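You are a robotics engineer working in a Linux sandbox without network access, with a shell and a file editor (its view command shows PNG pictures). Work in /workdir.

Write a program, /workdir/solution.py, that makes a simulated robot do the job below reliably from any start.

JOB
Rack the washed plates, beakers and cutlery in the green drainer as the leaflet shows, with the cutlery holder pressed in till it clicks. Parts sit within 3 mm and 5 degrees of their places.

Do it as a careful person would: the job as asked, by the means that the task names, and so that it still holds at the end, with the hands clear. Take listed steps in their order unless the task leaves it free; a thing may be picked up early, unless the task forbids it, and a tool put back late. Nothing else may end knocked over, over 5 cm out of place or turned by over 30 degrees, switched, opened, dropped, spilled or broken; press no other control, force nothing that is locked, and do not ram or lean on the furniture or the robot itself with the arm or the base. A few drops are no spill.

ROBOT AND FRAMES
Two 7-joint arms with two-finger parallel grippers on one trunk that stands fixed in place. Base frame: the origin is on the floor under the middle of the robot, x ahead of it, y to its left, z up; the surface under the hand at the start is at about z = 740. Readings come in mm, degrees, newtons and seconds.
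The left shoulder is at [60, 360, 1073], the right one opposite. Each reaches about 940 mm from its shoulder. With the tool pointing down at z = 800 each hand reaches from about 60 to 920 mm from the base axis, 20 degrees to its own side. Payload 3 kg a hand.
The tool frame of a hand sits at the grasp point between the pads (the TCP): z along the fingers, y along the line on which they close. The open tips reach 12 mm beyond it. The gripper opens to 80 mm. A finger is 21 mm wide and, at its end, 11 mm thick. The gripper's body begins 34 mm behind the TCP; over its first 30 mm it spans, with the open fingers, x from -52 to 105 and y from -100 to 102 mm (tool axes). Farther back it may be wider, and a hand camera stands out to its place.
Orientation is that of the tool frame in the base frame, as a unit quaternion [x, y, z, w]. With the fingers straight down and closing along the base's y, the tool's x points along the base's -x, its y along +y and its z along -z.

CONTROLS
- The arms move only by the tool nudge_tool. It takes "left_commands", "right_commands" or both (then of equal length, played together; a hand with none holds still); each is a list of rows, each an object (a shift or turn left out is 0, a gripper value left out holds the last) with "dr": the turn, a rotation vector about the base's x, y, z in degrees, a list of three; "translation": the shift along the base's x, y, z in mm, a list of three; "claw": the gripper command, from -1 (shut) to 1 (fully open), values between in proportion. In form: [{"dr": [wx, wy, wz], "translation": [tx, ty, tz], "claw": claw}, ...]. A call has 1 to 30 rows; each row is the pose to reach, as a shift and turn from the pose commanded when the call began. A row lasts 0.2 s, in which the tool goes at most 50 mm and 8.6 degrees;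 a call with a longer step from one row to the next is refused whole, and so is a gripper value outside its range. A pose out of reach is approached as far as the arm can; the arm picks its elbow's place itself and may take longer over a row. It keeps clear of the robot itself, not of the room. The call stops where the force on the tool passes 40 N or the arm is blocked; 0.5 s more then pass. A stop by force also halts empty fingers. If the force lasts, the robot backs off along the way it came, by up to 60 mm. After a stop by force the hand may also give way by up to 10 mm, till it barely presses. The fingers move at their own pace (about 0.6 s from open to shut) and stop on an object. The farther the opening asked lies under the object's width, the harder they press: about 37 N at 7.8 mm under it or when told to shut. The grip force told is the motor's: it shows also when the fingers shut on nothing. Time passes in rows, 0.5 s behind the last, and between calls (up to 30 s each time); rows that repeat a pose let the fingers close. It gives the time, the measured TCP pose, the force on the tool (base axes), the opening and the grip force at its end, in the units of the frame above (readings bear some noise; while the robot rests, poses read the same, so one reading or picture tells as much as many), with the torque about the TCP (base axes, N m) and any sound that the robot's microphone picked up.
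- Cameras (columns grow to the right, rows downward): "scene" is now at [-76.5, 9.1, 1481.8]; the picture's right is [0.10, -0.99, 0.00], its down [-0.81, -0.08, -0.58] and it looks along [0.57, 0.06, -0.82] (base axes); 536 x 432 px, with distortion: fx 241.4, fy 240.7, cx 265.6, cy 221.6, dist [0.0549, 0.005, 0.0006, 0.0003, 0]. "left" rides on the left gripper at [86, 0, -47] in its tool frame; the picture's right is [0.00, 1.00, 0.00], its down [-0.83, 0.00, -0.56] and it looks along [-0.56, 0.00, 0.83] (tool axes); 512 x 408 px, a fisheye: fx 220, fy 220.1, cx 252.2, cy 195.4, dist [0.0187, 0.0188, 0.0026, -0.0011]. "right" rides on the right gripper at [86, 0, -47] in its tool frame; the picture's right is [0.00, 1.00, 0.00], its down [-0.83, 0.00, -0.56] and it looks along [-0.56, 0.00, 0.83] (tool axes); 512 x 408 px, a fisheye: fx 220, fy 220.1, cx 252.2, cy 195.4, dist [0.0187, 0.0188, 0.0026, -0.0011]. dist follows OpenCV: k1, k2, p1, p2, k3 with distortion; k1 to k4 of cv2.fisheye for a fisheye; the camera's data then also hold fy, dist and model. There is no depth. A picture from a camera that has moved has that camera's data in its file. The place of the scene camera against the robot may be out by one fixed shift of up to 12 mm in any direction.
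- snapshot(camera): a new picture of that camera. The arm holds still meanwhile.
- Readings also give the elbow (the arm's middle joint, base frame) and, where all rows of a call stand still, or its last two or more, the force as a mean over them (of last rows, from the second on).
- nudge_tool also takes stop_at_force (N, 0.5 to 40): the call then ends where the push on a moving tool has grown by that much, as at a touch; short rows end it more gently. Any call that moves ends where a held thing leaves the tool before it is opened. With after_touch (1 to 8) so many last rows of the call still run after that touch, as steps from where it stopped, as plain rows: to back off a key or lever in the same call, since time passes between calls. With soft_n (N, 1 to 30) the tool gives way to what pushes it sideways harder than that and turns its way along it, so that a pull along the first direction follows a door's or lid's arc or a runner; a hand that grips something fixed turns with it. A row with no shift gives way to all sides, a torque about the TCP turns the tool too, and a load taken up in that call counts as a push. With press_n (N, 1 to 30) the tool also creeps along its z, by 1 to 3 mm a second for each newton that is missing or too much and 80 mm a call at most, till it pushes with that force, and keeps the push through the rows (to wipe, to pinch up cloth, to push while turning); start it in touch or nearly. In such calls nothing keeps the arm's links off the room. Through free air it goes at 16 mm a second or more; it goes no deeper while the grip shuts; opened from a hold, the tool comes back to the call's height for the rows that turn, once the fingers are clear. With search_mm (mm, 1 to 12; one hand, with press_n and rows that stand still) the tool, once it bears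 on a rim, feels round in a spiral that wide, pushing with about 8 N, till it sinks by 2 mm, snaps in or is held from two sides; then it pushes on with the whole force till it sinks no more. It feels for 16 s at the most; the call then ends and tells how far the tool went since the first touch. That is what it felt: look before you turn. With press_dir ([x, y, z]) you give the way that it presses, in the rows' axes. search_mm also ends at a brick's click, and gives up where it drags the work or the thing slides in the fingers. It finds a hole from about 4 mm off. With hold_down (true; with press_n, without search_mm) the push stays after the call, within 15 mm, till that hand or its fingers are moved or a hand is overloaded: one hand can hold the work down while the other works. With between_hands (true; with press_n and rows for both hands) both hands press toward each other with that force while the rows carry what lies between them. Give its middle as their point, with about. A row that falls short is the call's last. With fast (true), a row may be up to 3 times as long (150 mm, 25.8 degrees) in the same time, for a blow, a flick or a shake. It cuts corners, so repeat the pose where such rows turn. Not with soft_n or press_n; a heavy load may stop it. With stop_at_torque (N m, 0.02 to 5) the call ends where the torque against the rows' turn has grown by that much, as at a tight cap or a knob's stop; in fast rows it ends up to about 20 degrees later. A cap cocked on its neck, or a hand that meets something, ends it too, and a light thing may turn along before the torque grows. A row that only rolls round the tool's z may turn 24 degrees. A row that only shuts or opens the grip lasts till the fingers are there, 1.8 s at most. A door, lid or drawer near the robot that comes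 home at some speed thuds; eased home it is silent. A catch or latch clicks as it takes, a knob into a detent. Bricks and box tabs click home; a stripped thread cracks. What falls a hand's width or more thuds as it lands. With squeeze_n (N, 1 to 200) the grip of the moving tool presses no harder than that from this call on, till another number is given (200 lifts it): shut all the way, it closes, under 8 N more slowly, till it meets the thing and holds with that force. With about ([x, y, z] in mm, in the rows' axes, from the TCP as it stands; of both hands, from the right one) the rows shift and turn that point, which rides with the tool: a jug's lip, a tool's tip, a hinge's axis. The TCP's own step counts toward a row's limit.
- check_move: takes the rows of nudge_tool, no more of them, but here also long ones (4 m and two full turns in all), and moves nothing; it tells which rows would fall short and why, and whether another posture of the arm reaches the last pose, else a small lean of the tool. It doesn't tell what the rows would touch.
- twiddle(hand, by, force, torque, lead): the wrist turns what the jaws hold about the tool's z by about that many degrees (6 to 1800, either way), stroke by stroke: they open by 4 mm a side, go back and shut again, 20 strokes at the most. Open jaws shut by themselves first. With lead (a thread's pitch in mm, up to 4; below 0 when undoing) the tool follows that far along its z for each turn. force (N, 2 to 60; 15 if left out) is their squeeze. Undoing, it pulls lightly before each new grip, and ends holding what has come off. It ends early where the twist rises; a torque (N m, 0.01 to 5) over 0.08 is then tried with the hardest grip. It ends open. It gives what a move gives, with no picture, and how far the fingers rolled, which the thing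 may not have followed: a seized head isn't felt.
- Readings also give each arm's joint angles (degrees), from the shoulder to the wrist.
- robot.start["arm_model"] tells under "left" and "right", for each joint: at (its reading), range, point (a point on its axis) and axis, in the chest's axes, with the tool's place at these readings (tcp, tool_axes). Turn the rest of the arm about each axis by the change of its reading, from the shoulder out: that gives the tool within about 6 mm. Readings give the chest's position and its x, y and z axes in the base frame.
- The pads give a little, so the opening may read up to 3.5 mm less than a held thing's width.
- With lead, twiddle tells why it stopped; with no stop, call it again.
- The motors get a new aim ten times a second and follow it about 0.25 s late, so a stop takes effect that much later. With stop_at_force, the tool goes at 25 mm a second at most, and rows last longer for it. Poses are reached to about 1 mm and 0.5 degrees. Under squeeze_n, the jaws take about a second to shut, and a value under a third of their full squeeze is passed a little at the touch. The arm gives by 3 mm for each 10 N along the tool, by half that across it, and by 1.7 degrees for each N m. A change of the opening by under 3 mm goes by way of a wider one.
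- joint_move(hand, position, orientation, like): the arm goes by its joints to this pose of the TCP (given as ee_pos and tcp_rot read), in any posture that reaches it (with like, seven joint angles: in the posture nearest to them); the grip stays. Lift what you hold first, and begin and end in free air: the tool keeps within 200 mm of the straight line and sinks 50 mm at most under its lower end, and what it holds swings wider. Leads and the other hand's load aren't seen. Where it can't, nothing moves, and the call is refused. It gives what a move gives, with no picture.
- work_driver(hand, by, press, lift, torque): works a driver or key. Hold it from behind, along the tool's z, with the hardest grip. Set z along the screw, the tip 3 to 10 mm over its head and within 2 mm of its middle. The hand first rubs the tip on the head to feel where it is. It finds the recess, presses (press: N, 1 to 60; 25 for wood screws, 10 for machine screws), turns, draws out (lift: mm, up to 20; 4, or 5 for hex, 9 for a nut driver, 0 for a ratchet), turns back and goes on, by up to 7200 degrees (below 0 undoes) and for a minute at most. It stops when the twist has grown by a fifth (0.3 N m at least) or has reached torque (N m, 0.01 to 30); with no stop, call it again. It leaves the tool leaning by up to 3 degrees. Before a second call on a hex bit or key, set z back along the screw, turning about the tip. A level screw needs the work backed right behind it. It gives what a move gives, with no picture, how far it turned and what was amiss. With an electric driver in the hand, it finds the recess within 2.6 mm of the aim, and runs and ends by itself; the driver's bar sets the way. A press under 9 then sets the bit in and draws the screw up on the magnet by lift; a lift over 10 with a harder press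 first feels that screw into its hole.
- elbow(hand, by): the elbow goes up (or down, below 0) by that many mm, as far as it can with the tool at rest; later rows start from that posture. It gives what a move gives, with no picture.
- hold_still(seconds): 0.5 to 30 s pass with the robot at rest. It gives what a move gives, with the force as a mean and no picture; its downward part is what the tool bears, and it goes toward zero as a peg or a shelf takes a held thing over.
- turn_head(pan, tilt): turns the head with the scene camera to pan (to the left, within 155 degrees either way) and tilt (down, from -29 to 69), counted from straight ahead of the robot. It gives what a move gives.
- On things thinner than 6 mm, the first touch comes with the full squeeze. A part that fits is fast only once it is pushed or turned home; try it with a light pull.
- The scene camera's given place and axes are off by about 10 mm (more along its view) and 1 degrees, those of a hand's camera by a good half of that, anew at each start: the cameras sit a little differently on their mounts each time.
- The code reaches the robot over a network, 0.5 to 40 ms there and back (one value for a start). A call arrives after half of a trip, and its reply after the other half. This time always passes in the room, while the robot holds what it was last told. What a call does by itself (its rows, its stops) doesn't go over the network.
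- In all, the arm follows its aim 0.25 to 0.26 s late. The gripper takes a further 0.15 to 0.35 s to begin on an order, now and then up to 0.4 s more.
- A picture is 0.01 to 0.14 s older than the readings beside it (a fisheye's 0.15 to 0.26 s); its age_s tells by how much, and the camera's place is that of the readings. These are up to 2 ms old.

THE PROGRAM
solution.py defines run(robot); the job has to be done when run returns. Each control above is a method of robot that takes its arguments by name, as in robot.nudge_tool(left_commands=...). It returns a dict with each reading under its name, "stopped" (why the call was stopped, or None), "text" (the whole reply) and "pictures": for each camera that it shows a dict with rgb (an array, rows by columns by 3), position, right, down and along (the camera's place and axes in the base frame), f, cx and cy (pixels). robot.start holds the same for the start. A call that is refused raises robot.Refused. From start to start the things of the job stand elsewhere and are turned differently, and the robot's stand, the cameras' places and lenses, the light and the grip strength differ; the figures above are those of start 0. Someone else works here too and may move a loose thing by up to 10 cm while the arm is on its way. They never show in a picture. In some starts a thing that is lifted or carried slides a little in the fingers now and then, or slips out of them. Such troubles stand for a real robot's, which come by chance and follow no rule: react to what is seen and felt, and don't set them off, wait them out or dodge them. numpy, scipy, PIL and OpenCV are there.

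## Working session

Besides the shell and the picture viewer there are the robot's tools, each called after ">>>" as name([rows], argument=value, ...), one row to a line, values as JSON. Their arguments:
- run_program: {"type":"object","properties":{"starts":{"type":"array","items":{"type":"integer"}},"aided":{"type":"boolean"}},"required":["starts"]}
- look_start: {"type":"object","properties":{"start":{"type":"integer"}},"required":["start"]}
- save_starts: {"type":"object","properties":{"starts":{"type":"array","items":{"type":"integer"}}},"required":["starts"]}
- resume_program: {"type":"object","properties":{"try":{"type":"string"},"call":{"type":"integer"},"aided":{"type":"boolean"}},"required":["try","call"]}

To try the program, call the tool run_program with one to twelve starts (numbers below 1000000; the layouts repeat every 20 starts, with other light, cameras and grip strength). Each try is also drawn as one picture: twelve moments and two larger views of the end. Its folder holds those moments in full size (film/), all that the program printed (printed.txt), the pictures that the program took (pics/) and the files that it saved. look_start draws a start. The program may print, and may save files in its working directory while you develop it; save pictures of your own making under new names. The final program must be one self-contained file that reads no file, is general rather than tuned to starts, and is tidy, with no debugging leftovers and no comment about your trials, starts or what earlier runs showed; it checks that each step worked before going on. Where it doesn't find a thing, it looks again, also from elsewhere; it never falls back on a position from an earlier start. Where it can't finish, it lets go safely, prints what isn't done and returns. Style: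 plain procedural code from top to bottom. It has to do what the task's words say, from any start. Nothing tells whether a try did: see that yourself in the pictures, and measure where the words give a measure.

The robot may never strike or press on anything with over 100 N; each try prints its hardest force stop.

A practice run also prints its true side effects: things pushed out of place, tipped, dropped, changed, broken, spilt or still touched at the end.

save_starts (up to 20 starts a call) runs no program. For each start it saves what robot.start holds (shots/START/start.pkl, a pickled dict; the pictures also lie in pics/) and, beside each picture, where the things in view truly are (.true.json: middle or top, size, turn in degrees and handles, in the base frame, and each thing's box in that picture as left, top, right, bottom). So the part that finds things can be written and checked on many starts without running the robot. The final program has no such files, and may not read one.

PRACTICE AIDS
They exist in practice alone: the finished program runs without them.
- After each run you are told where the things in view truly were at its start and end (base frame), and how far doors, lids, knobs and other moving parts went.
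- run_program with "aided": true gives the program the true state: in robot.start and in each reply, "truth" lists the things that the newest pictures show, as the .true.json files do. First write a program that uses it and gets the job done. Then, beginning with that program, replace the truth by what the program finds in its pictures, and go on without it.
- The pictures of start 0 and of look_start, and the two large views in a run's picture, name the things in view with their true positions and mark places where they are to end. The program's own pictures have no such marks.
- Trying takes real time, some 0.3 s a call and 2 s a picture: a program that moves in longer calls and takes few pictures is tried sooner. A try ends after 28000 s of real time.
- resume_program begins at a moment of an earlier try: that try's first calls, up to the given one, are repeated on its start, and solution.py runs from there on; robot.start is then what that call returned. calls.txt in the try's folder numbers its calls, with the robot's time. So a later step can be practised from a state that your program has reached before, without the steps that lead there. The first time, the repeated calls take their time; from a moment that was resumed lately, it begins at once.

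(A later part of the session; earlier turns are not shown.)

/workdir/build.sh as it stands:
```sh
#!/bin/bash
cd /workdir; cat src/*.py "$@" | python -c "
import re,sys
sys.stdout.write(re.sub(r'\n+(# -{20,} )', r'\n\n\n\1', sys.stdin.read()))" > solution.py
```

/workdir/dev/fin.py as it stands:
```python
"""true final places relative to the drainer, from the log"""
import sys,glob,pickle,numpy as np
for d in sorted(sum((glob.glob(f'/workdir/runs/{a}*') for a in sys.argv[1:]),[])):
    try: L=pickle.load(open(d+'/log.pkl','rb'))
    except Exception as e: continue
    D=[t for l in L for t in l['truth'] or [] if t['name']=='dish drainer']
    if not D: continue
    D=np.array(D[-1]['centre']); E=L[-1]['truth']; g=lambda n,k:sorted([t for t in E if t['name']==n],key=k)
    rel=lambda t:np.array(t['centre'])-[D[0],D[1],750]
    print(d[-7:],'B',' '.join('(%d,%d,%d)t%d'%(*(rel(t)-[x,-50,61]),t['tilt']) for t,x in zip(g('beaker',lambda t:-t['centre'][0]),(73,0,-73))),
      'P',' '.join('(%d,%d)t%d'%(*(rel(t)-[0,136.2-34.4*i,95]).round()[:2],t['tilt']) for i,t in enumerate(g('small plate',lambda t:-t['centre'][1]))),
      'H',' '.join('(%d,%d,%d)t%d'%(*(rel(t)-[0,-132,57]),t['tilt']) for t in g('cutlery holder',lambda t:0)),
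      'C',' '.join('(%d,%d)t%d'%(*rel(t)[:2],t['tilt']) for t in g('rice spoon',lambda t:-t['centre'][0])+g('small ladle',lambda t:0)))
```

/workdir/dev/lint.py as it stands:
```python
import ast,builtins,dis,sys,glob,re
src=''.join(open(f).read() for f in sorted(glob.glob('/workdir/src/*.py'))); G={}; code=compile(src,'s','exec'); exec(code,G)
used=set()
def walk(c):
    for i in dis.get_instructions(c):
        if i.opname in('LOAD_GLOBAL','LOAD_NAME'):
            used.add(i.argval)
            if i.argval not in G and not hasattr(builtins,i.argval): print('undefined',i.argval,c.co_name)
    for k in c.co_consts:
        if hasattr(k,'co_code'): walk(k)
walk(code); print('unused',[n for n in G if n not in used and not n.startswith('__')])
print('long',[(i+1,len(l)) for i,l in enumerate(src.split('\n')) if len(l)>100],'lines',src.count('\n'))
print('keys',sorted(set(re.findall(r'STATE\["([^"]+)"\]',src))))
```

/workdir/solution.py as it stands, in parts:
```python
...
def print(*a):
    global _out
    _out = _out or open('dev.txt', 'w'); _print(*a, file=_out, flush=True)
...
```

>>> run_program(starts=[277,297], aided=true)

```text
start 277: the program ran to its end; ended at 822 s after 538 calls; force stops 0; side effects: none; picture: runs/041_start277/film.png
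truly, at the start (base frame, mm): small plate middle [403.0, 283.0, 763.0], turned -179.0 degrees; small plate middle [595.0, 475.0, 763.0], turned -90.0 degrees; small plate middle [595.0, 295.0, 763.0], turned -90.0 degrees; small plate middle [399.0, 510.0, 763.0], turned 25.0 degrees; beaker middle [705.0, -37.0, 787.0], turned -134.0 degrees; beaker middle [641.0, -386.0, 791.0], turned 22.0 degrees; beaker middle [733.0, -154.0, 766.0], turned -91.0 degrees; rice spoon middle [490.0, -255.0, 755.0], turned 26.0 degrees; rice spoon middle [433.0, -255.0, 755.0], turned 26.0 degrees; small ladle middle [370.0, -273.0, 761.0], turned 100.0 degrees; cutlery holder middle [484.0, -465.0, 757.0], turned 68.0 degrees; dish drainer middle [505.0, 25.0, 794.0], turned -90.0 degrees; long draining board middle [505.0, 90.0, 754.0], turned -90.0 degrees; drainer leaflet middle [866.0, 95.0, 873.0], turned -93.0 degrees
truly, at the end (base frame, mm): small plate middle [505.0, 161.0, 844.0], turned -177.0 degrees; small plate middle [505.0, 127.0, 844.0], turned -1.0 degrees; small plate middle [505.0, 93.0, 846.0], turned 0.0 degrees; small plate middle [505.0, 59.0, 844.0], turned 6.0 degrees; beaker middle [431.0, -25.0, 811.0], turned -81.0 degrees; beaker middle [504.0, -25.0, 811.0], turned 82.0 degrees; beaker middle [577.0, -25.0, 811.0], turned 22.0 degrees; rice spoon middle [461.0, -123.0, 850.0], turned -94.0 degrees; rice spoon middle [550.0, -123.0, 850.0], turned -88.0 degrees; small ladle middle [506.0, -133.0, 866.0], turned -88.0 degrees; cutlery holder middle [505.0, -107.0, 808.0], turned 90.0 degrees
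real 963 cpu 64 racked 11

start 297: the program ran to its end; ended at 1089 s after 687 calls; force stops 0; side effects: none; picture: runs/041_start297/film.png
truly, at the start (base frame, mm): small plate middle [403.0, 283.0, 763.0], turned -179.0 degrees; small plate middle [595.0, 475.0, 763.0], turned -90.0 degrees; small plate middle [595.0, 295.0, 763.0], turned -90.0 degrees; small plate middle [399.0, 510.0, 763.0], turned 25.0 degrees; beaker middle [705.0, -37.0, 787.0], turned -134.0 degrees; beaker middle [641.0, -386.0, 791.0], turned 22.0 degrees; beaker middle [733.0, -154.0, 766.0], turned -91.0 degrees; rice spoon middle [490.0, -255.0, 755.0], turned 26.0 degrees; rice spoon middle [433.0, -255.0, 755.0], turned 26.0 degrees; small ladle middle [370.0, -273.0, 761.0], turned 100.0 degrees; cutlery holder middle [484.0, -465.0, 757.0], turned 68.0 degrees; dish drainer middle [505.0, 25.0, 794.0], turned -90.0 degrees; long draining board middle [505.0, 90.0, 754.0], turned -90.0 degrees
truly, at the end (base frame, mm): small plate middle [505.0, 93.0, 845.0], turned -173.0 degrees; small plate middle [505.0, 127.0, 845.0], turned 5.0 degrees; small plate middle [505.0, 161.0, 844.0], turned -3.0 degrees; small plate middle [505.0, 59.0, 846.0], turned 4.0 degrees; beaker middle [431.0, -24.0, 811.0], turned -83.0 degrees; beaker middle [505.0, -24.0, 811.0], turned 76.0 degrees; beaker middle [577.0, -25.0, 811.0], turned -85.0 degrees; rice spoon middle [458.0, -123.0, 851.0], turned -92.0 degrees; rice spoon middle [547.0, -125.0, 851.0], turned -92.0 degrees; small ladle middle [503.0, -134.0, 866.0], turned -95.0 degrees; cutlery holder middle [505.0, -108.0, 808.0], turned 90.0 degrees
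real 1316 cpu 97 racked 11
```

```bash
cd /workdir; for s in 277 297; do echo "#### $s"; grep -v "not shown\|bowl\|hand: shift" runs/041_start$s/dev.txt | cut -c1-150 | sed -n '/purple/,$p' | head -60; done; python dev/fin.py 041
```

```text
#### 277
== purple beaker call 190 t 277
   grasp right at [ 640.  -386.2  791.1] tilt 0/-81 q [ -3.  28.  -0. 120.   0.  32. -33.] cost 0 comfort 150 1.0s
== yellow beaker call 219 t 318
   grasp right at [ 733.2 -153.7  765.6] tilt 93/-2 q [  12.   61.    1.   67.   20.   68. -177.] cost 84 comfort 37 5.8s
== yellow beaker call 249 t 379
   grasp right at [ 750.  -176.2  781.1] tilt 0/70 q [ 15.  48.  -1.  85.   0.  47. -33.] cost 0 comfort 83 1.1s
== orange beaker call 283 t 426
   grasp right at [704.8 -37.5 787.3] tilt 15/0 q [25. 61. -1. 57.  7. 76. 21.] cost 0 comfort 18 0.8s
== cutlery holder call 324 t 483
   grasp right at [ 483.3 -465.6  756.4] tilt 90/-112 q [-32.  29.  -0. 135.  66.  50.  21.] cost 45 comfort 150 0.4s
== cutlery holder call 355 t 531
   grasp right at [ 476.5 -475.5  778.4] tilt 1/41 q [-18.  14.   2. 149.  -3.  17. -12.] cost 0 comfort 135 0.1s
   >> 382 nudge_tool heard: snap
== far spoon call 395 t 587
   grasp right at [ 432.6 -271.4  760.1] tilt 90/-90 q [  -2.   19.   12.  150.   75.   25. -153.] cost 0 comfort 87 0.1s
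   >> 414 nudge_tool heard: thud
   >> 414 nudge_tool row 7 (right hand): the held thing left the tool
far spoon: it slipped out of the fingers
== far spoon call 417 t 624
   grasp right at [ 436.5 -263.1  760.1] tilt 90/-87 q [   6.   19.    5.  148.   74.   27. -153.] cost 0 comfort 97 0.2s
== near spoon call 452 t 678
   grasp right at [ 489.5 -271.3  760.2] tilt 90/-90 q [  10.   23.   -1.  141.   70.   30. -147.] cost 0 comfort 116 0.1s
== ladle call 486 t 734
   grasp right at [ 369.6 -302.8  771.2] tilt 90/-90 q [ -16.   14.   22.  159.   79.   23. -162.] cost 0 comfort 73 0.1s
Everything is racked.
#### 297
== purple beaker call 226 t 347
   grasp right at [ 640.7 -385.9  792. ] tilt 0/134 q [ -3.  28.   1. 120.  -1.  32. -36.] cost 0 comfort 149 0.7s
== yellow beaker call 253 t 384
   grasp right at [ 732.8 -153.1  766.9] tilt 94/-3 q [  14.   61.   -3.   66.   23.   70. -177.] cost 84 comfort 34 6.8s
== yellow beaker call 286 t 454
   grasp right at [ 619.1 -350.4  792.1] tilt 0/-127 q [ -0.  25.   1. 125.  -0.  29. -39.] cost 0 comfort 149 1.1s
   >> 305 joint_move heard: thud
   >> 305 joint_move stopped (right hand): the held thing left the tool
yellow beaker: it slipped out of the fingers
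== yellow beaker call 306 t 480
   grasp right at [ 656.6 -176.3  776. ] tilt 94/-45 q [ 9. 52. -1. 84. 30. 69. 36.] cost 47 comfort 81 8.8s
== orange beaker call 334 t 535
   grasp right at [704.5 -37.  788.3] tilt 15/-1 q [23. 61.  3. 58.  4. 75. 21.] cost 0 comfort 19 1.2s
== yellow beaker call 369 t 586
   grasp right at [ 619.4 -201.5  792.1] tilt 0/166 q [ 14.  28.   2. 121.  -2.  31. -39.] cost 0 comfort 148 1.2s
== cutlery holder call 408 t 640
   grasp right at [ 482.9 -466.2  758.4] tilt 90/-114 q [-39.  28.   6. 136.  63.  47.  24.] cost 45 comfort 141 0.6s
== cutlery holder call 435 t 686
   grasp right at [ 491.9 -475.5  780. ] tilt 4/82 q [-10.  15.  -5. 147.  -8.  17.  -6.] cost 0 comfort 136 0.1s
   >> 459 nudge_tool heard: snap
== far spoon call 472 t 738
   grasp right at [ 433.2 -270.2  761.1] tilt 90/-91 q [   0.   19.   10.  150.   76.   25. -153.] cost 0 comfort 84 0.1s
far spoon: it has slid in the fingers
== far spoon call 515 t 805
   grasp right at [ 433.2 -270.6  761.1] tilt 90/-92 q [  -1.   19.   11.  150.   77.   24. -153.] cost 0 comfort 80 0.1s
far spoon: it is no longer where it was
== far spoon call 529 t 830
   grasp right at [ 433.9 -270.6  761.1] tilt 90/-92 q [   0.   19.   10.  150.   77.   25. -153.] cost 0 comfort 81 0.1s
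== near spoon call 561 t 886
   grasp right at [ 490.4 -270.7  761.1] tilt 90/-91 q [  -3.   23.   11.  141.   66.   26. -144.] cost 0 comfort 112 0.1s
== ladle call 594 t 942
   grasp right at [ 369.8 -302.3  772.1] tilt 90/-91 q [ -15.   14.   21.  159.   80.   23. -162.] cost 0 comfort 70 0.1s
ladle: it has slid in the fingers
== ladle call 629 t 1002
   grasp right at [ 369.2 -299.5  772.1] tilt 90/-92 q [ -18.   14.   24.  159.   81.   22. -162.] cost 0 comfort 66 0.1s
Everything is racked.
tart277 B (-1,0,0)t0 (-1,0,0)t0 (-1,0,0)t0 P (0,0)t86 (0,0)t86 (0,1)t86 (0,1)t86 H (0,0,1)t0 C (45,-148)t14 (-44,-148)t14 (1,-158)t14
tart297 B (-1,0,0)t0 (0,1,0)t0 (-1,1,0)t0 P (0,0)t86 (0,0)t86 (0,1)t86 (0,1)t86 H (0,-1,1)t1 C (42,-150)t11 (-47,-148)t11 (-2,-159)t15
```

```bash
cd /workdir; cp -r src dev/src_041; ./build.sh; python dev/lint.py; python -c "import ast;ast.parse(open('solution.py').read());print('parses')"; grep -n "pickle\|open(\|truth\|dev hook" solution.py; wc -l solution.py; md5sum solution.py
```

```text
unused ['run']
long [] lines 1945
keys ['began', 'clicked', 'drainer', 'failed grasps', 'gains', 'held', 'last seen', 'mounts', 'racked', 'readings', 'robot', 'things', 'tries', 'trouble']
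parses
1952 solution.py
803b471102f82f4e4bc98fe406d6b1e5  solution.py
```

>>> run_program(starts=[301,302,303,304,309,310,312,314,319,317,306,315])

```text
start 301: the program ran to its end; ended at 724 s after 486 calls; force stops 0; side effects: none; picture: runs/042_start301/film.png
truly, at the start (base frame, mm): small plate middle [415.0, 295.0, 763.0], turned -90.0 degrees; small plate middle [676.0, 488.0, 763.0], turned 3.0 degrees; small plate middle [626.0, 312.0, 763.0], turned -180.0 degrees; small plate middle [457.0, 523.0, 763.0], turned -51.0 degrees; beaker middle [735.0, -205.0, 781.0], turned 10.0 degrees; beaker middle [561.0, -283.0, 791.0], turned 18.0 degrees; beaker middle [708.0, 8.0, 787.0], turned -122.0 degrees; rice spoon middle [490.0, -255.0, 755.0], turned 27.0 degrees; rice spoon middle [433.0, -255.0, 755.0], turned 27.0 degrees; small ladle middle [370.0, -273.0, 761.0], turned 101.0 degrees; cutlery holder middle [492.0, -367.0, 788.0], turned -88.0 degrees; drainer leaflet middle [862.0, 155.0, 873.0], turned -90.0 degrees; long draining board middle [505.0, 90.0, 754.0], turned -90.0 degrees; dish drainer middle [505.0, 25.0, 794.0], turned -90.0 degrees
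truly, at the end (base frame, mm): small plate middle [505.0, 93.0, 845.0], turned -174.0 degrees; small plate middle [505.0, 127.0, 844.0], turned 3.0 degrees; small plate middle [505.0, 161.0, 846.0], turned -176.0 degrees; small plate middle [505.0, 59.0, 846.0], turned -1.0 degrees; beaker middle [431.0, -24.0, 811.0], turned 17.0 degrees; beaker middle [504.0, -25.0, 811.0], turned 63.0 degrees; beaker middle [578.0, -24.0, 811.0], turned -102.0 degrees; rice spoon middle [457.0, -123.0, 850.0], turned -99.0 degrees; rice spoon middle [549.0, -124.0, 850.0], turned -87.0 degrees; small ladle middle [504.0, -133.0, 866.0], turned -92.0 degrees; cutlery holder middle [505.0, -107.0, 808.0], turned -90.0 degrees
yellow beaker: it is no longer where it was
Everything is racked.

start 302: the program ran to its end; ended at 940 s after 605 calls; force stops 0; side effects: none; picture: runs/042_start302/film.png
truly, at the start (base frame, mm): small plate middle [365.0, 345.0, 763.0], turned -90.0 degrees; small plate middle [561.0, 574.0, 763.0], turned 106.0 degrees; small plate middle [545.0, 345.0, 763.0], turned -90.0 degrees; small plate middle [354.0, 584.0, 763.0], turned 119.0 degrees; beaker middle [455.0, -411.0, 766.0], turned 170.0 degrees; beaker middle [664.0, -301.0, 781.0], turned 81.0 degrees; beaker middle [658.0, -107.0, 787.0], turned 138.0 degrees; rice spoon middle [440.0, -205.0, 755.0], turned 26.0 degrees; rice spoon middle [383.0, -205.0, 755.0], turned 26.0 degrees; small ladle middle [320.0, -223.0, 761.0], turned 100.0 degrees; cutlery holder middle [541.0, -213.0, 788.0], turned 119.0 degrees; drainer leaflet middle [755.0, 190.0, 873.0], turned -89.0 degrees; dish drainer middle [455.0, 75.0, 794.0], turned -90.0 degrees; long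 draining board middle [455.0, 140.0, 754.0], turned -90.0 degrees
truly, at the end (base frame, mm): small plate middle [455.0, 143.0, 845.0], turned -6.0 degrees; small plate middle [455.0, 177.0, 845.0], turned -179.0 degrees; small plate middle [455.0, 211.0, 846.0], turned -49.0 degrees; small plate middle [455.0, 109.0, 844.0], turned 174.0 degrees; beaker middle [383.0, 23.0, 811.0], turned 53.0 degrees; beaker middle [454.0, 27.0, 811.0], turned 159.0 degrees; beaker middle [527.0, 26.0, 811.0], turned -100.0 degrees; rice spoon middle [408.0, -74.0, 850.0], turned -100.0 degrees; rice spoon middle [501.0, -74.0, 851.0], turned -86.0 degrees; small ladle middle [456.0, -84.0, 866.0], turned -87.0 degrees; cutlery holder middle [455.0, -58.0, 808.0], turned 90.0 degrees
blue plate: it slipped out of the fingers
pink plate: it slipped out of the fingers
ladle: it has slid in the fingers
ladle: it has slid in the fingers
Everything is racked.

start 303: the program ran to its end; ended at 1265 s after 849 calls; force stops 13, the hardest at 65 N; side effects: none; picture: runs/042_start303/film.png
truly, at the start (base frame, mm): small plate middle [365.0, 345.0, 763.0], turned -90.0 degrees; small plate middle [568.0, 561.0, 763.0], turned -167.0 degrees; small plate middle [545.0, 345.0, 763.0], turned -90.0 degrees; small plate middle [365.0, 525.0, 763.0], turned -90.0 degrees; beaker middle [572.0, -389.0, 781.0], turned 39.0 degrees; beaker middle [679.0, -331.0, 781.0], turned -164.0 degrees; beaker middle [692.0, -124.0, 781.0], turned -142.0 degrees; rice spoon middle [440.0, -205.0, 755.0], turned 26.0 degrees; rice spoon middle [383.0, -205.0, 755.0], turned 26.0 degrees; small ladle middle [320.0, -223.0, 761.0], turned 100.0 degrees; cutlery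 holder middle [513.0, -220.0, 788.0], turned 0.0 degrees; drainer leaflet middle [776.0, 173.0, 873.0], turned -90.0 degrees; dish drainer middle [455.0, 75.0, 794.0], turned -90.0 degrees; long draining board middle [455.0, 140.0, 754.0], turned -90.0 degrees
truly, at the end (base frame, mm): small plate middle [455.0, 143.0, 845.0], turned -6.0 degrees; small plate middle [455.0, 177.0, 845.0], turned -1.0 degrees; small plate middle [455.0, 211.0, 844.0], turned -6.0 degrees; small plate middle [455.0, 109.0, 845.0], turned -166.0 degrees; beaker middle [383.0, 24.0, 811.0], turned 54.0 degrees; beaker middle [455.0, 25.0, 811.0], turned -36.0 degrees; beaker middle [528.0, 27.0, 811.0], turned -75.0 degrees; rice spoon middle [411.0, -74.0, 851.0], turned -90.0 degrees; rice spoon middle [503.0, -73.0, 850.0], turned -72.0 degrees; small ladle middle [458.0, -81.0, 867.0], turned -89.0 degrees; cutlery holder middle [455.0, -57.0, 808.0], turned -90.0 degrees
e stop); the commanded pose is now the measured one
blue plate: stopped in row 6 (left hand): the force on the tool passed its limit at 40 N (the readings are from after the stop); the commanded pose is now the measured one
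blue plate: stopped in row 7 (left hand): the force on the tool passed its limit at 55 N (the readings are from after the stop); the commanded pose is now the measured one
blue plate: stopped in row 7 (left hand): the force on the tool passed its limit at 60 N (the readings are from after the stop); the commanded pose is now the measured one
blue plate: stopped in row 7 (left hand): the force on the tool passed its limit at 65 N (the readings are from after the stop); the commanded pose is now the measured one
blue plate: stopped in row 7 (left hand): the force on the tool passed its limit at 44 N (the readings are from after the stop); the commanded pose is now the measured one
blue plate: stopped in row 7 (left hand): the force on the tool passed its limit at 46 N (the readings are from after the stop); the commanded pose is now the measured one
blue plate: stopped in row 7 (left hand): the force on the tool passed its limit at 56 N (the readings are from after the stop); the commanded pose is now the measured one
blue plate: stopped in row 7 (left hand): the force on the tool passed its limit at 51 N (the readings are from after the stop); the commanded pose is now the measured one
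blue plate: the hand met something
blue plate: stopped in row 7 (left hand): the force on the tool passed its limit at 65 N (the readings are from after the stop); the commanded pose is now the measured one
blue plate: stopped in row 6 (left hand): the force on the tool passed its limit at 40 N (the readings are from after the stop); the commanded pose is now the measured one
blue plate: stopped in row 7 (left hand): the force on the tool passed its limit at 56 N (the readings are from after the stop); the commanded pose is now the measured one
blue plate: it slipped out of the fingers
blue plate: stopped in row 10 (left hand): the force on the tool passed its limit at 55 N (the readings are from after the stop); the commanded pose is now the measured one
second lime plate: there is no way to put it down
second lime plate: there is no way to put it down
second lime plate: there is no way to put it down
second lime plate: there is no way to take it
purple beaker: it slipped out of the fingers
far spoon: it has slid in the fingers
Not done: first lime plate

start 304: the program ran to its end; ended at 655 s after 460 calls; force stops 1, the hardest at 40 N; side effects: none; picture: runs/042_start304/film.png
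truly, at the start (base frame, mm): small plate middle [361.0, 325.0, 763.0], turned 178.0 degrees; small plate middle [617.0, 509.0, 763.0], turned -53.0 degrees; small plate middle [594.0, 281.0, 763.0], turned 179.0 degrees; small plate middle [337.0, 553.0, 763.0], turned -57.0 degrees; beaker middle [484.0, -424.0, 781.0], turned 89.0 degrees; beaker middle [394.0, -428.0, 781.0], turned -134.0 degrees; beaker middle [677.0, -356.0, 781.0], turned -150.0 degrees; rice spoon middle [440.0, -255.0, 755.0], turned 27.0 degrees; rice spoon middle [383.0, -255.0, 755.0], turned 27.0 degrees; small ladle middle [320.0, -273.0, 761.0], turned 101.0 degrees; cutlery holder middle [595.0, -215.0, 788.0], turned -74.0 degrees; drainer leaflet middle [795.0, 125.0, 873.0], turned -88.0 degrees; dish drainer middle [455.0, 25.0, 794.0], turned -90.0 degrees; long draining board middle [455.0, 90.0, 754.0], turned -90.0 degrees
truly, at the end (base frame, mm): small plate middle [455.0, 93.0, 846.0], turned -172.0 degrees; small plate middle [617.0, 509.0, 763.0], turned -53.0 degrees; small plate middle [455.0, 161.0, 845.0], turned -177.0 degrees; small plate middle [455.0, 59.0, 846.0], turned -4.0 degrees; beaker middle [382.0, -25.0, 811.0], turned 143.0 degrees; beaker middle [455.0, -25.0, 811.0], turned -78.0 degrees; beaker middle [527.0, -26.0, 811.0], turned -63.0 degrees; rice spoon middle [411.0, -124.0, 851.0], turned -93.0 degrees; rice spoon middle [498.0, -124.0, 851.0], turned -89.0 degrees; small ladle middle [455.0, -134.0, 866.0], turned -89.0 degrees; cutlery holder middle [454.0, -108.0, 808.0], turned -90.0 degrees
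blue plate: there is no way to take it
blue plate: there is no way to take it
blue plate: there is no way to take it
blue plate: there is no way to take it
Not done: blue plate

start 309: the program ran to its end; ended at 715 s after 477 calls; force stops 0; side effects: none; picture: runs/042_start309/film.png
truly, at the start (base frame, mm): small plate middle [401.0, 294.0, 763.0], turned 108.0 degrees; small plate middle [622.0, 506.0, 763.0], turned -29.0 degrees; small plate middle [607.0, 280.0, 763.0], turned 1.0 degrees; small plate middle [380.0, 512.0, 763.0], turned -49.0 degrees; beaker middle [620.0, -483.0, 781.0], turned 84.0 degrees; beaker middle [734.0, -272.0, 781.0], turned -169.0 degrees; beaker middle [736.0, -358.0, 781.0], turned 176.0 degrees; rice spoon middle [490.0, -305.0, 755.0], turned 26.0 degrees; rice spoon middle [433.0, -305.0, 755.0], turned 26.0 degrees; small ladle middle [370.0, -323.0, 761.0], turned 100.0 degrees; cutlery holder middle [593.0, -311.0, 788.0], turned 106.0 degrees; dish drainer middle [505.0, -25.0, 794.0], turned -90.0 degrees; long draining board middle [505.0, 40.0, 754.0], turned -90.0 degrees; drainer leaflet middle [836.0, 105.0, 873.0], turned -94.0 degrees
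truly, at the end (base frame, mm): small plate middle [505.0, 43.0, 846.0], turned -176.0 degrees; small plate middle [505.0, 77.0, 845.0], turned -1.0 degrees; small plate middle [505.0, 111.0, 845.0], turned -2.0 degrees; small plate middle [505.0, 9.0, 846.0], turned -2.0 degrees; beaker middle [432.0, -76.0, 811.0], turned 107.0 degrees; beaker middle [506.0, -75.0, 811.0], turned -128.0 degrees; beaker middle [578.0, -74.0, 811.0], turned -104.0 degrees; rice spoon middle [457.0, -173.0, 850.0], turned -109.0 degrees; rice spoon middle [554.0, -173.0, 850.0], turned -71.0 degrees; small ladle middle [505.0, -183.0, 866.0], turned -92.0 degrees; cutlery holder middle [506.0, -157.0, 808.0], turned 90.0 degrees
Everything is racked.

start 310: the program ran to its end; ended at 758 s after 515 calls; force stops 0; side effects: none; picture: runs/042_start310/film.png
truly, at the start (base frame, mm): small plate middle [272.0, 347.0, 763.0], turned 16.0 degrees; small plate middle [567.0, 541.0, 763.0], turned 166.0 degrees; small plate middle [495.0, 345.0, 763.0], turned -90.0 degrees; small plate middle [338.0, 545.0, 763.0], turned -166.0 degrees; beaker middle [399.0, -373.0, 786.0], turned -53.0 degrees; beaker middle [561.0, -369.0, 787.0], turned 169.0 degrees; beaker middle [629.0, -155.0, 781.0], turned -64.0 degrees; rice spoon middle [390.0, -205.0, 755.0], turned 27.0 degrees; rice spoon middle [333.0, -205.0, 755.0], turned 27.0 degrees; small ladle middle [270.0, -223.0, 761.0], turned 101.0 degrees; cutlery holder middle [517.0, -174.0, 788.0], turned -16.0 degrees; drainer leaflet middle [704.0, 133.0, 873.0], turned -88.0 degrees; dish drainer middle [405.0, 75.0, 794.0], turned -90.0 degrees; long draining board middle [405.0, 140.0, 754.0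], turned -90.0 degrees
truly, at the end (base frame, mm): small plate middle [405.0, 143.0, 845.0], turned 6.0 degrees; small plate middle [405.0, 177.0, 845.0], turned -179.0 degrees; small plate middle [405.0, 211.0, 846.0], turned 180.0 degrees; small plate middle [405.0, 109.0, 846.0], turned -179.0 degrees; beaker middle [333.0, 25.0, 811.0], turned 85.0 degrees; beaker middle [404.0, 24.0, 811.0], turned 171.0 degrees; beaker middle [477.0, 24.0, 811.0], turned 1.0 degrees; rice spoon middle [361.0, -73.0, 850.0], turned -92.0 degrees; rice spoon middle [450.0, -73.0, 851.0], turned -87.0 degrees; small ladle middle [406.0, -83.0, 866.0], turned -88.0 degrees; cutlery holder middle [405.0, -57.0, 808.0], turned -90.0 degrees
ladle: it slipped out of the fingers
Everything is racked.

start 312: the program ran to its end; ended at 860 s after 582 calls; force stops 0; side effects: none; picture: runs/042_start312/film.png
truly, at the start (base frame, mm): small plate middle [415.0, 345.0, 763.0], turned -90.0 degrees; small plate middle [680.0, 568.0, 763.0], turned 14.0 degrees; small plate middle [595.0, 345.0, 763.0], turned -90.0 degrees; small plate middle [389.0, 556.0, 763.0], turned 96.0 degrees; beaker middle [711.0, -313.0, 786.0], turned 8.0 degrees; beaker middle [531.0, -375.0, 781.0], turned -15.0 degrees; beaker middle [705.0, -84.0, 787.0], turned 133.0 degrees; rice spoon middle [490.0, -205.0, 755.0], turned 27.0 degrees; rice spoon middle [433.0, -205.0, 755.0], turned 27.0 degrees; small ladle middle [370.0, -223.0, 761.0], turned 101.0 degrees; cutlery holder middle [563.0, -220.0, 788.0], turned 0.0 degrees; dish drainer middle [505.0, 75.0, 794.0], turned -90.0 degrees; long draining board middle [505.0, 140.0, 754.0], turned -90.0 degrees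; drainer leaflet middle [852.0, 133.0, 873.0], turned -89.0 degrees
truly, at the end (base frame, mm): small plate middle [506.0, 143.0, 845.0], turned -15.0 degrees; small plate middle [505.0, 177.0, 846.0], turned 3.0 degrees; small plate middle [505.0, 211.0, 845.0], turned -5.0 degrees; small plate middle [506.0, 109.0, 845.0], turned 175.0 degrees; beaker middle [432.0, 25.0, 811.0], turned 77.0 degrees; beaker middle [506.0, 26.0, 811.0], turned 33.0 degrees; beaker middle [579.0, 26.0, 811.0], turned -103.0 degrees; rice spoon middle [462.0, -75.0, 850.0], turned -90.0 degrees; rice spoon middle [549.0, -75.0, 850.0], turned -86.0 degrees; small ladle middle [506.0, -85.0, 866.0], turned -88.0 degrees; cutlery holder middle [505.0, -58.0, 808.0], turned -90.0 degrees
orange beaker: it is no longer in its place
ladle: it is no longer where it was
Everything is racked.

start 314: the program ran to its end; ended at 664 s after 445 calls; force stops 0; side effects: none; picture: runs/042_start314/film.png
truly, at the start (base frame, mm): small plate middle [365.0, 345.0, 763.0], turned -90.0 degrees; small plate middle [598.0, 590.0, 763.0], turned -163.0 degrees; small plate middle [545.0, 345.0, 763.0], turned -90.0 degrees; small plate middle [389.0, 542.0, 763.0], turned 13.0 degrees; beaker middle [593.0, -220.0, 791.0], turned -90.0 degrees; beaker middle [660.0, -371.0, 781.0], turned -26.0 degrees; beaker middle [677.0, -152.0, 781.0], turned 161.0 degrees; rice spoon middle [440.0, -205.0, 755.0], turned 27.0 degrees; rice spoon middle [383.0, -205.0, 755.0], turned 27.0 degrees; small ladle middle [320.0, -223.0, 761.0], turned 101.0 degrees; cutlery holder middle [513.0, -220.0, 788.0], turned 0.0 degrees; long draining board middle [455.0, 140.0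, 754.0], turned -90.0 degrees; dish drainer middle [455.0, 75.0, 794.0], turned -90.0 degrees; drainer leaflet middle [784.0, 154.0, 873.0], turned -97.0 degrees
truly, at the end (base frame, mm): small plate middle [455.0, 143.0, 844.0], turned -6.0 degrees; small plate middle [455.0, 177.0, 846.0], turned -176.0 degrees; small plate middle [455.0, 211.0, 844.0], turned -161.0 degrees; small plate middle [455.0, 109.0, 844.0], turned 1.0 degrees; beaker middle [382.0, 25.0, 811.0], turned -95.0 degrees; beaker middle [455.0, 25.0, 811.0], turned 30.0 degrees; beaker middle [528.0, 26.0, 811.0], turned -139.0 degrees; rice spoon middle [410.0, -76.0, 850.0], turned -101.0 degrees; rice spoon middle [499.0, -76.0, 850.0], turned -87.0 degrees; small ladle middle [455.0, -86.0, 865.0], turned -91.0 degrees; cutlery holder middle [455.0, -58.0, 808.0], turned -90.0 degrees
second lime plate: it is no longer where it was
Everything is racked.

start 319: the program ran to its end; ended at 871 s after 561 calls; force stops 0; side effects: none; picture: runs/042_start319/film.png
truly, at the start (base frame, mm): small plate middle [270.0, 330.0, 763.0], turned -148.0 degrees; small plate middle [537.0, 562.0, 763.0], turned 114.0 degrees; small plate middle [523.0, 305.0, 763.0], turned -82.0 degrees; small plate middle [281.0, 539.0, 763.0], turned -95.0 degrees; beaker middle [465.0, -437.0, 781.0], turned -61.0 degrees; beaker middle [641.0, -342.0, 765.0], turned 120.0 degrees; beaker middle [583.0, 78.0, 791.0], turned -90.0 degrees; rice spoon middle [390.0, -255.0, 755.0], turned 26.0 degrees; rice spoon middle [333.0, -255.0, 755.0], turned 26.0 degrees; small ladle middle [270.0, -273.0, 761.0], turned 101.0 degrees; cutlery holder middle [461.0, -305.0, 788.0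], turned 4.0 degrees; drainer leaflet middle [749.0, 27.0, 873.0], turned -87.0 degrees; dish drainer middle [405.0, 25.0, 794.0], turned -90.0 degrees; long draining board middle [405.0, 90.0, 754.0], turned -90.0 degrees
truly, at the end (base frame, mm): small plate middle [405.0, 93.0, 846.0], turned -5.0 degrees; small plate middle [405.0, 127.0, 845.0], turned 175.0 degrees; small plate middle [405.0, 161.0, 846.0], turned -1.0 degrees; small plate middle [405.0, 59.0, 845.0], turned -5.0 degrees; beaker middle [331.0, -26.0, 811.0], turned -34.0 degrees; beaker middle [405.0, -26.0, 811.0], turned 146.0 degrees; beaker middle [478.0, -23.0, 811.0], turned 88.0 degrees; rice spoon middle [362.0, -124.0, 850.0], turned -88.0 degrees; rice spoon middle [449.0, -123.0, 851.0], turned -87.0 degrees; small ladle middle [407.0, -133.0, 866.0], turned -84.0 degrees; cutlery holder middle [404.0, -107.0, 808.0], turned -90.0 degrees
second lime plate: the hand met something
ladle: it slipped out of the fingers
Everything is racked.

start 317: the program ran to its end; ended at 878 s after 583 calls; force stops 0; side effects: none; picture: runs/042_start317/film.png
truly, at the start (base frame, mm): small plate middle [403.0, 283.0, 763.0], turned -179.0 degrees; small plate middle [595.0, 475.0, 763.0], turned -90.0 degrees; small plate middle [595.0, 295.0, 763.0], turned -90.0 degrees; small plate middle [399.0, 510.0, 763.0], turned 25.0 degrees; beaker middle [705.0, -37.0, 787.0], turned -134.0 degrees; beaker middle [641.0, -386.0, 791.0], turned 22.0 degrees; beaker middle [733.0, -154.0, 766.0], turned -91.0 degrees; rice spoon middle [490.0, -255.0, 755.0], turned 26.0 degrees; rice spoon middle [433.0, -255.0, 755.0], turned 26.0 degrees; small ladle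 middle [370.0, -273.0, 761.0], turned 100.0 degrees; cutlery holder middle [484.0, -465.0, 757.0], turned 68.0 degrees; long draining board middle [505.0, 90.0, 754.0], turned -90.0 degrees; dish drainer middle [505.0, 25.0, 794.0], turned -90.0 degrees; drainer leaflet middle [866.0, 95.0, 873.0], turned -93.0 degrees
truly, at the end (base frame, mm): small plate middle [505.0, 93.0, 846.0], turned 180.0 degrees; small plate middle [505.0, 127.0, 844.0], turned -19.0 degrees; small plate middle [505.0, 161.0, 846.0], turned -3.0 degrees; small plate middle [505.0, 59.0, 845.0], turned 5.0 degrees; beaker middle [433.0, -24.0, 811.0], turned -76.0 degrees; beaker middle [505.0, -25.0, 811.0], turned 82.0 degrees; beaker middle [578.0, -25.0, 811.0], turned 10.0 degrees; rice spoon middle [460.0, -124.0, 851.0], turned -93.0 degrees; rice spoon middle [549.0, -125.0, 851.0], turned -90.0 degrees; small ladle middle [504.0, -134.0, 866.0], turned -94.0 degrees; cutlery holder middle [506.0, -108.0, 808.0], turned 90.0 degrees
ladle: it has slid in the fingers
Everything is racked.

start 306: the program ran to its end; ended at 765 s after 505 calls; force stops 0; side effects: none; picture: runs/042_start306/film.png
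truly, at the start (base frame, mm): small plate middle [365.0, 345.0, 763.0], turned -90.0 degrees; small plate middle [599.0, 573.0, 763.0], turned 9.0 degrees; small plate middle [545.0, 345.0, 763.0], turned -90.0 degrees; small plate middle [360.0, 621.0, 763.0], turned 73.0 degrees; beaker middle [686.0, -333.0, 766.0], turned -177.0 degrees; beaker middle [443.0, -399.0, 766.0], turned 21.0 degrees; beaker middle [685.0, -141.0, 781.0], turned 144.0 degrees; rice spoon middle [440.0, -205.0, 755.0], turned 26.0 degrees; rice spoon middle [383.0, -205.0, 755.0], turned 26.0 degrees; small ladle middle [320.0, -223.0, 761.0], turned 100.0 degrees; cutlery holder middle [554.0, -270.0, 788.0], turned 170.0 degrees; dish drainer middle [455.0, 75.0, 794.0], turned -90.0 degrees; long draining board middle [455.0, 140.0, 754.0], turned -90.0 degrees; drainer leaflet middle [805.0, 167.0, 873.0], turned -96.0 degrees
truly, at the end (base frame, mm): small plate middle [455.0, 143.0, 845.0], turned -15.0 degrees; small plate middle [455.0, 177.0, 846.0], turned 1.0 degrees; small plate middle [455.0, 211.0, 844.0], turned -6.0 degrees; small plate middle [455.0, 109.0, 844.0], turned 19.0 degrees; beaker middle [383.0, 26.0, 811.0], turned 104.0 degrees; beaker middle [454.0, 25.0, 811.0], turned 150.0 degrees; beaker middle [527.0, 24.0, 811.0], turned -151.0 degrees; rice spoon middle [408.0, -72.0, 850.0], turned -104.0 degrees; rice spoon middle [498.0, -73.0, 850.0], turned -93.0 degrees; small ladle middle [455.0, -82.0, 866.0], turned -92.0 degrees; cutlery holder middle [456.0, -57.0, 808.0], turned 90.0 degrees
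Everything is racked.

start 315: the program ran to its end; ended at 694 s after 463 calls; force stops 0; side effects: none; picture: runs/042_start315/film.png
truly, at the start (base frame, mm): small plate middle [333.0, 307.0, 763.0], turned 157.0 degrees; small plate middle [615.0, 506.0, 763.0], turned -146.0 degrees; small plate middle [545.0, 295.0, 763.0], turned -90.0 degrees; small plate middle [352.0, 544.0, 763.0], turned 11.0 degrees; beaker middle [673.0, -288.0, 781.0], turned -46.0 degrees; beaker middle [454.0, -422.0, 786.0], turned 100.0 degrees; beaker middle [540.0, -448.0, 781.0], turned -155.0 degrees; rice spoon middle [440.0, -255.0, 755.0], turned 26.0 degrees; rice spoon middle [383.0, -255.0, 755.0], turned 26.0 degrees; small ladle middle [320.0, -273.0, 761.0], turned 100.0 degrees; cutlery holder middle [657.0, -416.0, 778.0], turned 1.0 degrees; dish drainer middle [455.0, 25.0, 794.0], turned -90.0 degrees; long draining board middle [455.0, 90.0, 754.0], turned -90.0 degrees; drainer leaflet middle [763.0, 107.0, 873.0], turned -93.0 degrees
truly, at the end (base frame, mm): small plate middle [455.0, 93.0, 844.0], turned -177.0 degrees; small plate middle [455.0, 127.0, 846.0], turned -175.0 degrees; small plate middle [455.0, 161.0, 844.0], turned -174.0 degrees; small plate middle [455.0, 59.0, 844.0], turned 3.0 degrees; beaker middle [382.0, -23.0, 811.0], turned -38.0 degrees; beaker middle [455.0, -24.0, 811.0], turned -83.0 degrees; beaker middle [529.0, -24.0, 811.0], turned -55.0 degrees; rice spoon middle [411.0, -125.0, 851.0], turned -92.0 degrees; rice spoon middle [498.0, -125.0, 851.0], turned -89.0 degrees; small ladle middle [455.0, -135.0, 866.0], turned -90.0 degrees; cutlery holder middle [455.0, -108.0, 808.0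], turned -90.0 degrees
Everything is racked.
```

```bash
cd /workdir; cat runs/042_start303/printed.txt | cut -c1-110 | head; ls runs/042_start304/pics | head -60; ls runs/042_start304; cat src/f_parts.py src/h_find.py
```

```text
first lime plate: it slipped out of the fingers
first lime plate: there is no way to take it
first lime plate: there is no way to take it
first lime plate: there is no way to take it
first lime plate: there is no way to take it
blue plate: it slipped out of the fingers
blue plate: stopped in row 7 (left hand): the force on the tool passed its limit at 57 N (the readings are fro
blue plate: stopped in row 6 (left hand): the force on the tool passed its limit at 40 N (the readings are fro
blue plate: stopped in row 7 (left hand): the force on the tool passed its limit at 55 N (the readings are fro
blue plate: stopped in row 7 (left hand): the force on the tool passed its limit at 60 N (the readings are fro
000_left.json
000_left.png
000_right.json
000_right.png
000_scene.json
000_scene.png
006_scene.json
006_scene.png
011_right.json
011_right.png
014_right.json
014_right.png
018_right.json
018_right.png
021_right.json
021_right.png
030_left.json
030_left.png
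033_left.json
033_left.png
037_left.json
037_left.png
043_right.json
043_right.png
049_left.json
049_left.png
056_left.json
056_left.png
071_left.json
071_left.png
084_left.json
084_left.png
088_left.json
088_left.png
094_left.json
094_left.png
097_scene.json
097_scene.png
100_left.json
100_left.png
106_left.json
106_left.png
109_scene.json
109_scene.png
112_left.json
112_left.png
116_left.json
116_left.png
121_left.json
121_left.png
125_scene.json
125_scene.png
128_left.json
128_left.png
134_left.json
134_left.png
140_left.json
140_left.png
159_left.json
159_left.png
calls.txt
film
film.png
pics
printed.txt
solution.py

# ---------------------------------------------------------------- seeing coloured parts

def twins(name):
    """The poses of the other known parts that look like this one."""
    return [T for other, (_, T) in STATE["things"].items()
            if other != name and PARTS.get(other, ())[:2] == PARTS[name][:2]]


def patches(view, name):
    """The contours of the patches that have the part's colour, its known twin left out."""
    kind, colour, _ = PARTS[name]
    mask = cv2.morphologyEx(np.uint8(colour_mask(view, colour)), cv2.MORPH_CLOSE,
                            np.ones((3, 3), np.uint8))
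    mask[cover(view, [apply(T, piece) for T in twins(name) for piece in HULLS[kind]])] = 0
    contours = cv2.findContours(mask, cv2.RETR_EXTERNAL, cv2.CHAIN_APPROX_NONE)[0]
    return [contour[:, 0] for contour in contours if len(contour) > 16]


def sightings(view, name):
    """Places on the table where a patch of the part's colour is big enough; biggest first."""
    found = []
    for contour in patches(view, name):
        flat = on_level(view, contour, STATE["drainer"][2, 3] + 25)
        moments = cv2.moments(flat[:, :2].astype(np.float32))
        if 1000 < moments["m00"] < 50000:
            place = np.r_[moments["m10"], moments["m01"], 0] / moments["m00"] + flat[0, 2] * Z
            local = apply(inv(STATE["drainer"]), place)
            if -300 < local[0] < 450 and -680 < local[1] < 750:
                found.append((moments["m00"], place))
    return [place for _, place in sorted(found, key=lambda item: -item[0])]


def outline(view, name, middle, slack):
    """The eye, and rays and outward normals along the edge of the part's colour near a place."""
    eye = camera_pose(view)[:3, 3]
    radius = np.linalg.norm(SHAPES[PARTS[name][0]], axis=1).max() + slack
    points, normals = [np.zeros((0, 2))], [np.zeros((0, 2))]
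    close = [c for c in patches(view, name)
             if np.linalg.norm(np.cross(rays(view, c), middle - eye), axis=1).min() < radius]
    for contour in close:
        if cv2.contourArea(contour) > 0.12 * max(map(cv2.contourArea, close)):
            along = gaussian_filter1d(contour.astype(float), 2.5, axis=0, order=1, mode="wrap")
            points.append(contour)
            normals.append(unit(along)[:, ::-1] * [-1, 1])
    points, normals = np.vstack(points), np.vstack(normals)
    misses = np.linalg.norm(np.cross(rays(view, points), middle - eye), axis=1)
    keep = np.flatnonzero(misses < radius)
    keep = keep[::len(keep) // 200 + 1]
    pixels, scores = find_edges(view, view["rgb"], points[keep] + 0.5 * normals[keep],
                                normals[keep], 2, colour_step)
    for other, (kind, T) in STATE["things"].items():
        if other != name and other in PARTS and kind not in CUTLERY and len(pixels):
            scores *= np.abs(silhouette_gaps(kind, T, eye, rays(view, pixels))[0] - 1) > 3
    pixels, normals = pixels[scores > 2], normals[keep][scores > 2]
    d = rays(view, pixels)
    edge = np.cross(d, rays(view, pixels + normals[:, ::-1] * [1, -1]))
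    outward = unit(edge * np.sign((edge * (rays(view, pixels + normals) - d)).sum(1))[:, None])
    return eye, d, outward


def silhouette_gaps(kind, T, eye, d):
    """How far each ray passes outside the part, with the normal and the point it passes."""
    sight = frame(eye, T[:3, 3] - eye, [0.36, 0.48, 0.8])
    seen = d @ sight[:3, :3]
    seen = seen[:, :2] / np.maximum(seen[:, 2:], 0.05)
    options = []
    for piece in HULLS[kind]:
        points = apply(inv(sight) @ T, piece)
        flat = points[:, :2] / np.maximum(points[:, 2:], 5)
        ends = cv2.convexHull(flat.astype(np.float32), returnPoints=False)[:, 0]
        ends = np.column_stack([ends, np.roll(ends, -1)])
        start, run = flat[ends[:, 0]], flat[ends[:, 1]] - flat[ends[:, 0]]
        out = unit(run)[:, ::-1] * [1, -1]
        k = (seen @ out.T - (start * out).sum(1)).argmax(1)
        share = np.clip(((seen - start[k]) * run[k]).sum(1) / ((run[k] ** 2).sum(1) + 1e-12), 0, 1)
        contact = points[ends[k, 0]] + (points[ends[k, 1]] - points[ends[k, 0]]) * share[:, None]
        normal = unit(np.column_stack([out[k], -(start[k] * out[k]).sum(1)])) @ sight[:3, :3].T
        gap = (normal * d).sum(1) * np.linalg.norm(contact, axis=1)
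        options.append(np.column_stack([gap, normal, apply(sight, contact)]))
    options = np.array(options)
    best = options[options[..., 0].argmin(0), np.arange(len(d))]
    return best[:, 0], best[:, 1:4], best[:, 4:]


def improve(T, gaps, normals, points, weights, stiffness, anchor):
    """The pose after the small move that best closes gaps along the normals at points of it.

    A spring of that stiffness draws it toward the anchor.
    """
    J = np.column_stack([normals, np.cross(points - T[:3, 3], normals) * np.pi / 180])
    return moved(T, np.linalg.solve(J.T @ (J * weights[:, None]) + stiffness * np.eye(6),
                                    J.T @ (gaps * weights) + stiffness * difference(T, anchor)))


def sinkage(kind, T):
    """How far the part's lowest point lies under the board or table, and that point."""
    points = apply(T, SHAPES[kind])
    depths = ground(points) - points[:, 2]
    return depths.max(), points[depths.argmax()]


def fit_shape(kind, T, outlines, resting, spring=0.0, scales=(12, 8, 5, 3, 2, 1, 1, 0.7, 0.7)):
    """Moves the part till its silhouettes lie on the outlines; a spring may hold it back.

    Gives its pose and the share that fits of the outline that fits worst.
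    """
    if min(len(d) for _, d, _ in outlines) < 15:
        return T, 0
    start, outward = T, np.vstack([normals for _, _, normals in outlines])
    for scale in scales:
        terms = [silhouette_gaps(kind, T, eye, d) for eye, d, _ in outlines]
        gaps, normals, points = map(np.concatenate, zip(*terms))
        weights = ((normals * outward).sum(1) > 0.6) / (1 + (gaps / scale) ** 2) ** 1.5
        if resting:
            depth, lowest = sinkage(kind, T)
            gaps, normals, points = np.r_[gaps, depth], np.r_[normals, [Z]], np.r_[points, [lowest]]
            weights = np.r_[weights, 8 / (1 + (depth / (3 * scale)) ** 2)]
        T = improve(T, gaps, normals, points, weights, *((spring, start) if spring else (0.05, T)))
    return T, min(np.mean(np.exp(-0.5 * (silhouette_gaps(kind, T, eye, d)[0] / 1.2) ** 2))
                  for eye, d, _ in outlines)


def guesses(kind, place):
    """The ways in which a part may rest at a place."""
    tilts = {"plate": {0: 360, 180: 360, 35: 90, 80: 60}, "holder": {0: 30, 90: 30},
             "beaker": {0: 360, 180: 360, 50: 60, 94: 45}}[kind]
    poses = [shift(place) @ turn(Z, yaw) @ turn(X, tilt) for tilt, spacing in tilts.items()
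             for yaw in range(0, 180 if (kind, tilt) == ("holder", 0) else 360, spacing)]
    return [shift(0, 0, sinkage(kind, T)[0]) @ T for T in poses]


def unlikeliness(kind, T):
    """A handicap for poses that hover, sink in or stand higher than they need to."""
    height = T[2, 3] - ground(T[:3, 3])
    return np.clip(abs(sinkage(kind, T)[0]) - 3, 0, 20) / 100 + min(height, 30) / 300


def fit_part(name, view, place):
    """The best pose of a coloured part near a place, and how well the view bears it out."""
    kind, _, own_place = PARTS[name]
    eye, d, outward = outline(view, name, place, 25)
    fits = [fit_shape(kind, T, [(eye, d[::3], outward[::3])], True)
            for T in guesses(kind, place) + [STATE["drainer"] @ own_place]]
    T = min(fits, key=lambda fit: unlikeliness(kind, fit[0]) - fit[1])[0]
    return fit_shape(kind, T, [outline(view, name, T[:3, 3], 8)], True)

# ---------------------------------------------------------------- finding a part

def middle_of(kind, T):
    """A part's middle; of a piece of cutlery, the neck."""
    return apply(T, NECKS.get(kind, 0) * Z)


def remember(name, T):
    STATE["things"][name] = (PARTS[name][0], T)
    STATE["last seen"][name] = middle_of(PARTS[name][0], T)


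def refit(name, T, views, held=False):
    """Fits a part to the views, from a pose close by; gives its pose and the worst view's share."""
    kind = PARTS[name][0]
    if kind in CUTLERY and held:
        return fit_cutlery(kind, T, views, views[0]["tool"], SWINGING, (12, 8, 5, 3))
    if kind in CUTLERY:
        return fit_lying(kind, T, views)
    outlines = [outline(view, name, T[:3, 3], 20) for view in views]
    seen, share = fit_shape(kind, T, outlines, not held, 0.2 * held)
    return seen if kind == "holder" else frame(seen[:3, 3], seen[:3, 2], T[:3, 0]), share


def recognise(name, view, near):
    """A coloured part's pose if the view shows it close to a place, else None."""
    for place in sorted(sightings(view, name), key=lambda p: np.linalg.norm(p - near))[:2]:
        if np.linalg.norm(place - near) < 220:
            T, share = fit_part(name, view, place)
            if share > 0.5 and abs(sinkage(PARTS[name][0], T)[0] + 40) < 50:
                return T
    return None


def note_cutlery(view, near):
    """Brings the poses of the cutlery that lies round a place up to date."""
    pieces = [piece[1:] for piece in spot_cutlery(view, near) if piece[0] > 0.33]
    for kind in CUTLERY:
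        names = [name for name in PARTS if PARTS[name][0] == kind and name not in STATE["racked"]]
        poses = [T for k, T in pieces if k == kind][:len(names)]
        poses.sort(key=lambda T: np.linalg.norm(middle_of(kind, T) - near))
        for name in names:
            STATE["things"].pop(name, None)
        for name, T in zip(names, poses):
            remember(name, T)


def note_neighbours(view, near, without=None):
    """Brings the poses of the loose coloured parts round a place up to date."""
    for name, (kind, colour, _) in PARTS.items():
        if not colour or name == without or name in STATE["racked"]:
            continue
        if name in STATE["things"]:
            old = STATE["things"][name][1]
            if np.linalg.norm(old[:2, 3] - near[:2]) > 330:
                continue
            T, share = refit(name, old, [view])
            if share > 0.5 and np.linalg.norm(T[:3, 3] - old[:3, 3]) < 8:
                continue
        T = recognise(name, view, near)
        if T is not None:
            remember(name, T)


def nearer_hand(place):
    return "left" if apply(inv(STATE["drainer"]), place)[1] > 10 else "right"


def places_to_look(name):
    """Where the part was seen last, where the head sees it, and then all over the table."""
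    if name in STATE["last seen"]:
        yield STATE["last seen"][name]
    if PARTS[name][1]:
        for hand in SIDE:
            park(hand)
        yield from sightings(snap("scene"), name)[:2]
    sweep = [(-60, -290), (0, -60), (110, -290), (0, -470), (210, -430), (220, -130), (0, 130),
             (0, 330), (0, 520), (200, 420)]
    for x, y in sweep[::-1] if PARTS[name][0] == "plate" else sweep:
        yield apply(STATE["drainer"], [x, y, 20])


def find(name):
    """Looks at the part from close by and notes it and its neighbours. Gives the view."""
    kind = PARTS[name][0]
    STATE["things"].pop(name, None)
    for place in places_to_look(name):
        hand = nearer_hand(place)
        for _ in range(3):
            heading = bearing(place - shoulder(hand)) + (0, 50, -50)[STATE["tries"][name] % 3]
            view = look(hand, place, heading, *((85, 210) if kind in CUTLERY else (75, 230)))
            if kind in CUTLERY:
                note_cutlery(view, place)
            elif (T := recognise(name, view, place)) is not None:
                remember(name, T)
            if name not in STATE["things"]:
                break
            if np.linalg.norm((STATE["last seen"][name] - place)[:2]) < 90:
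                note_neighbours(view, STATE["last seen"][name], name)
                return view
            place = STATE["last seen"][name]
            del STATE["things"][name]
    raise RuntimeError("it was not found")
```

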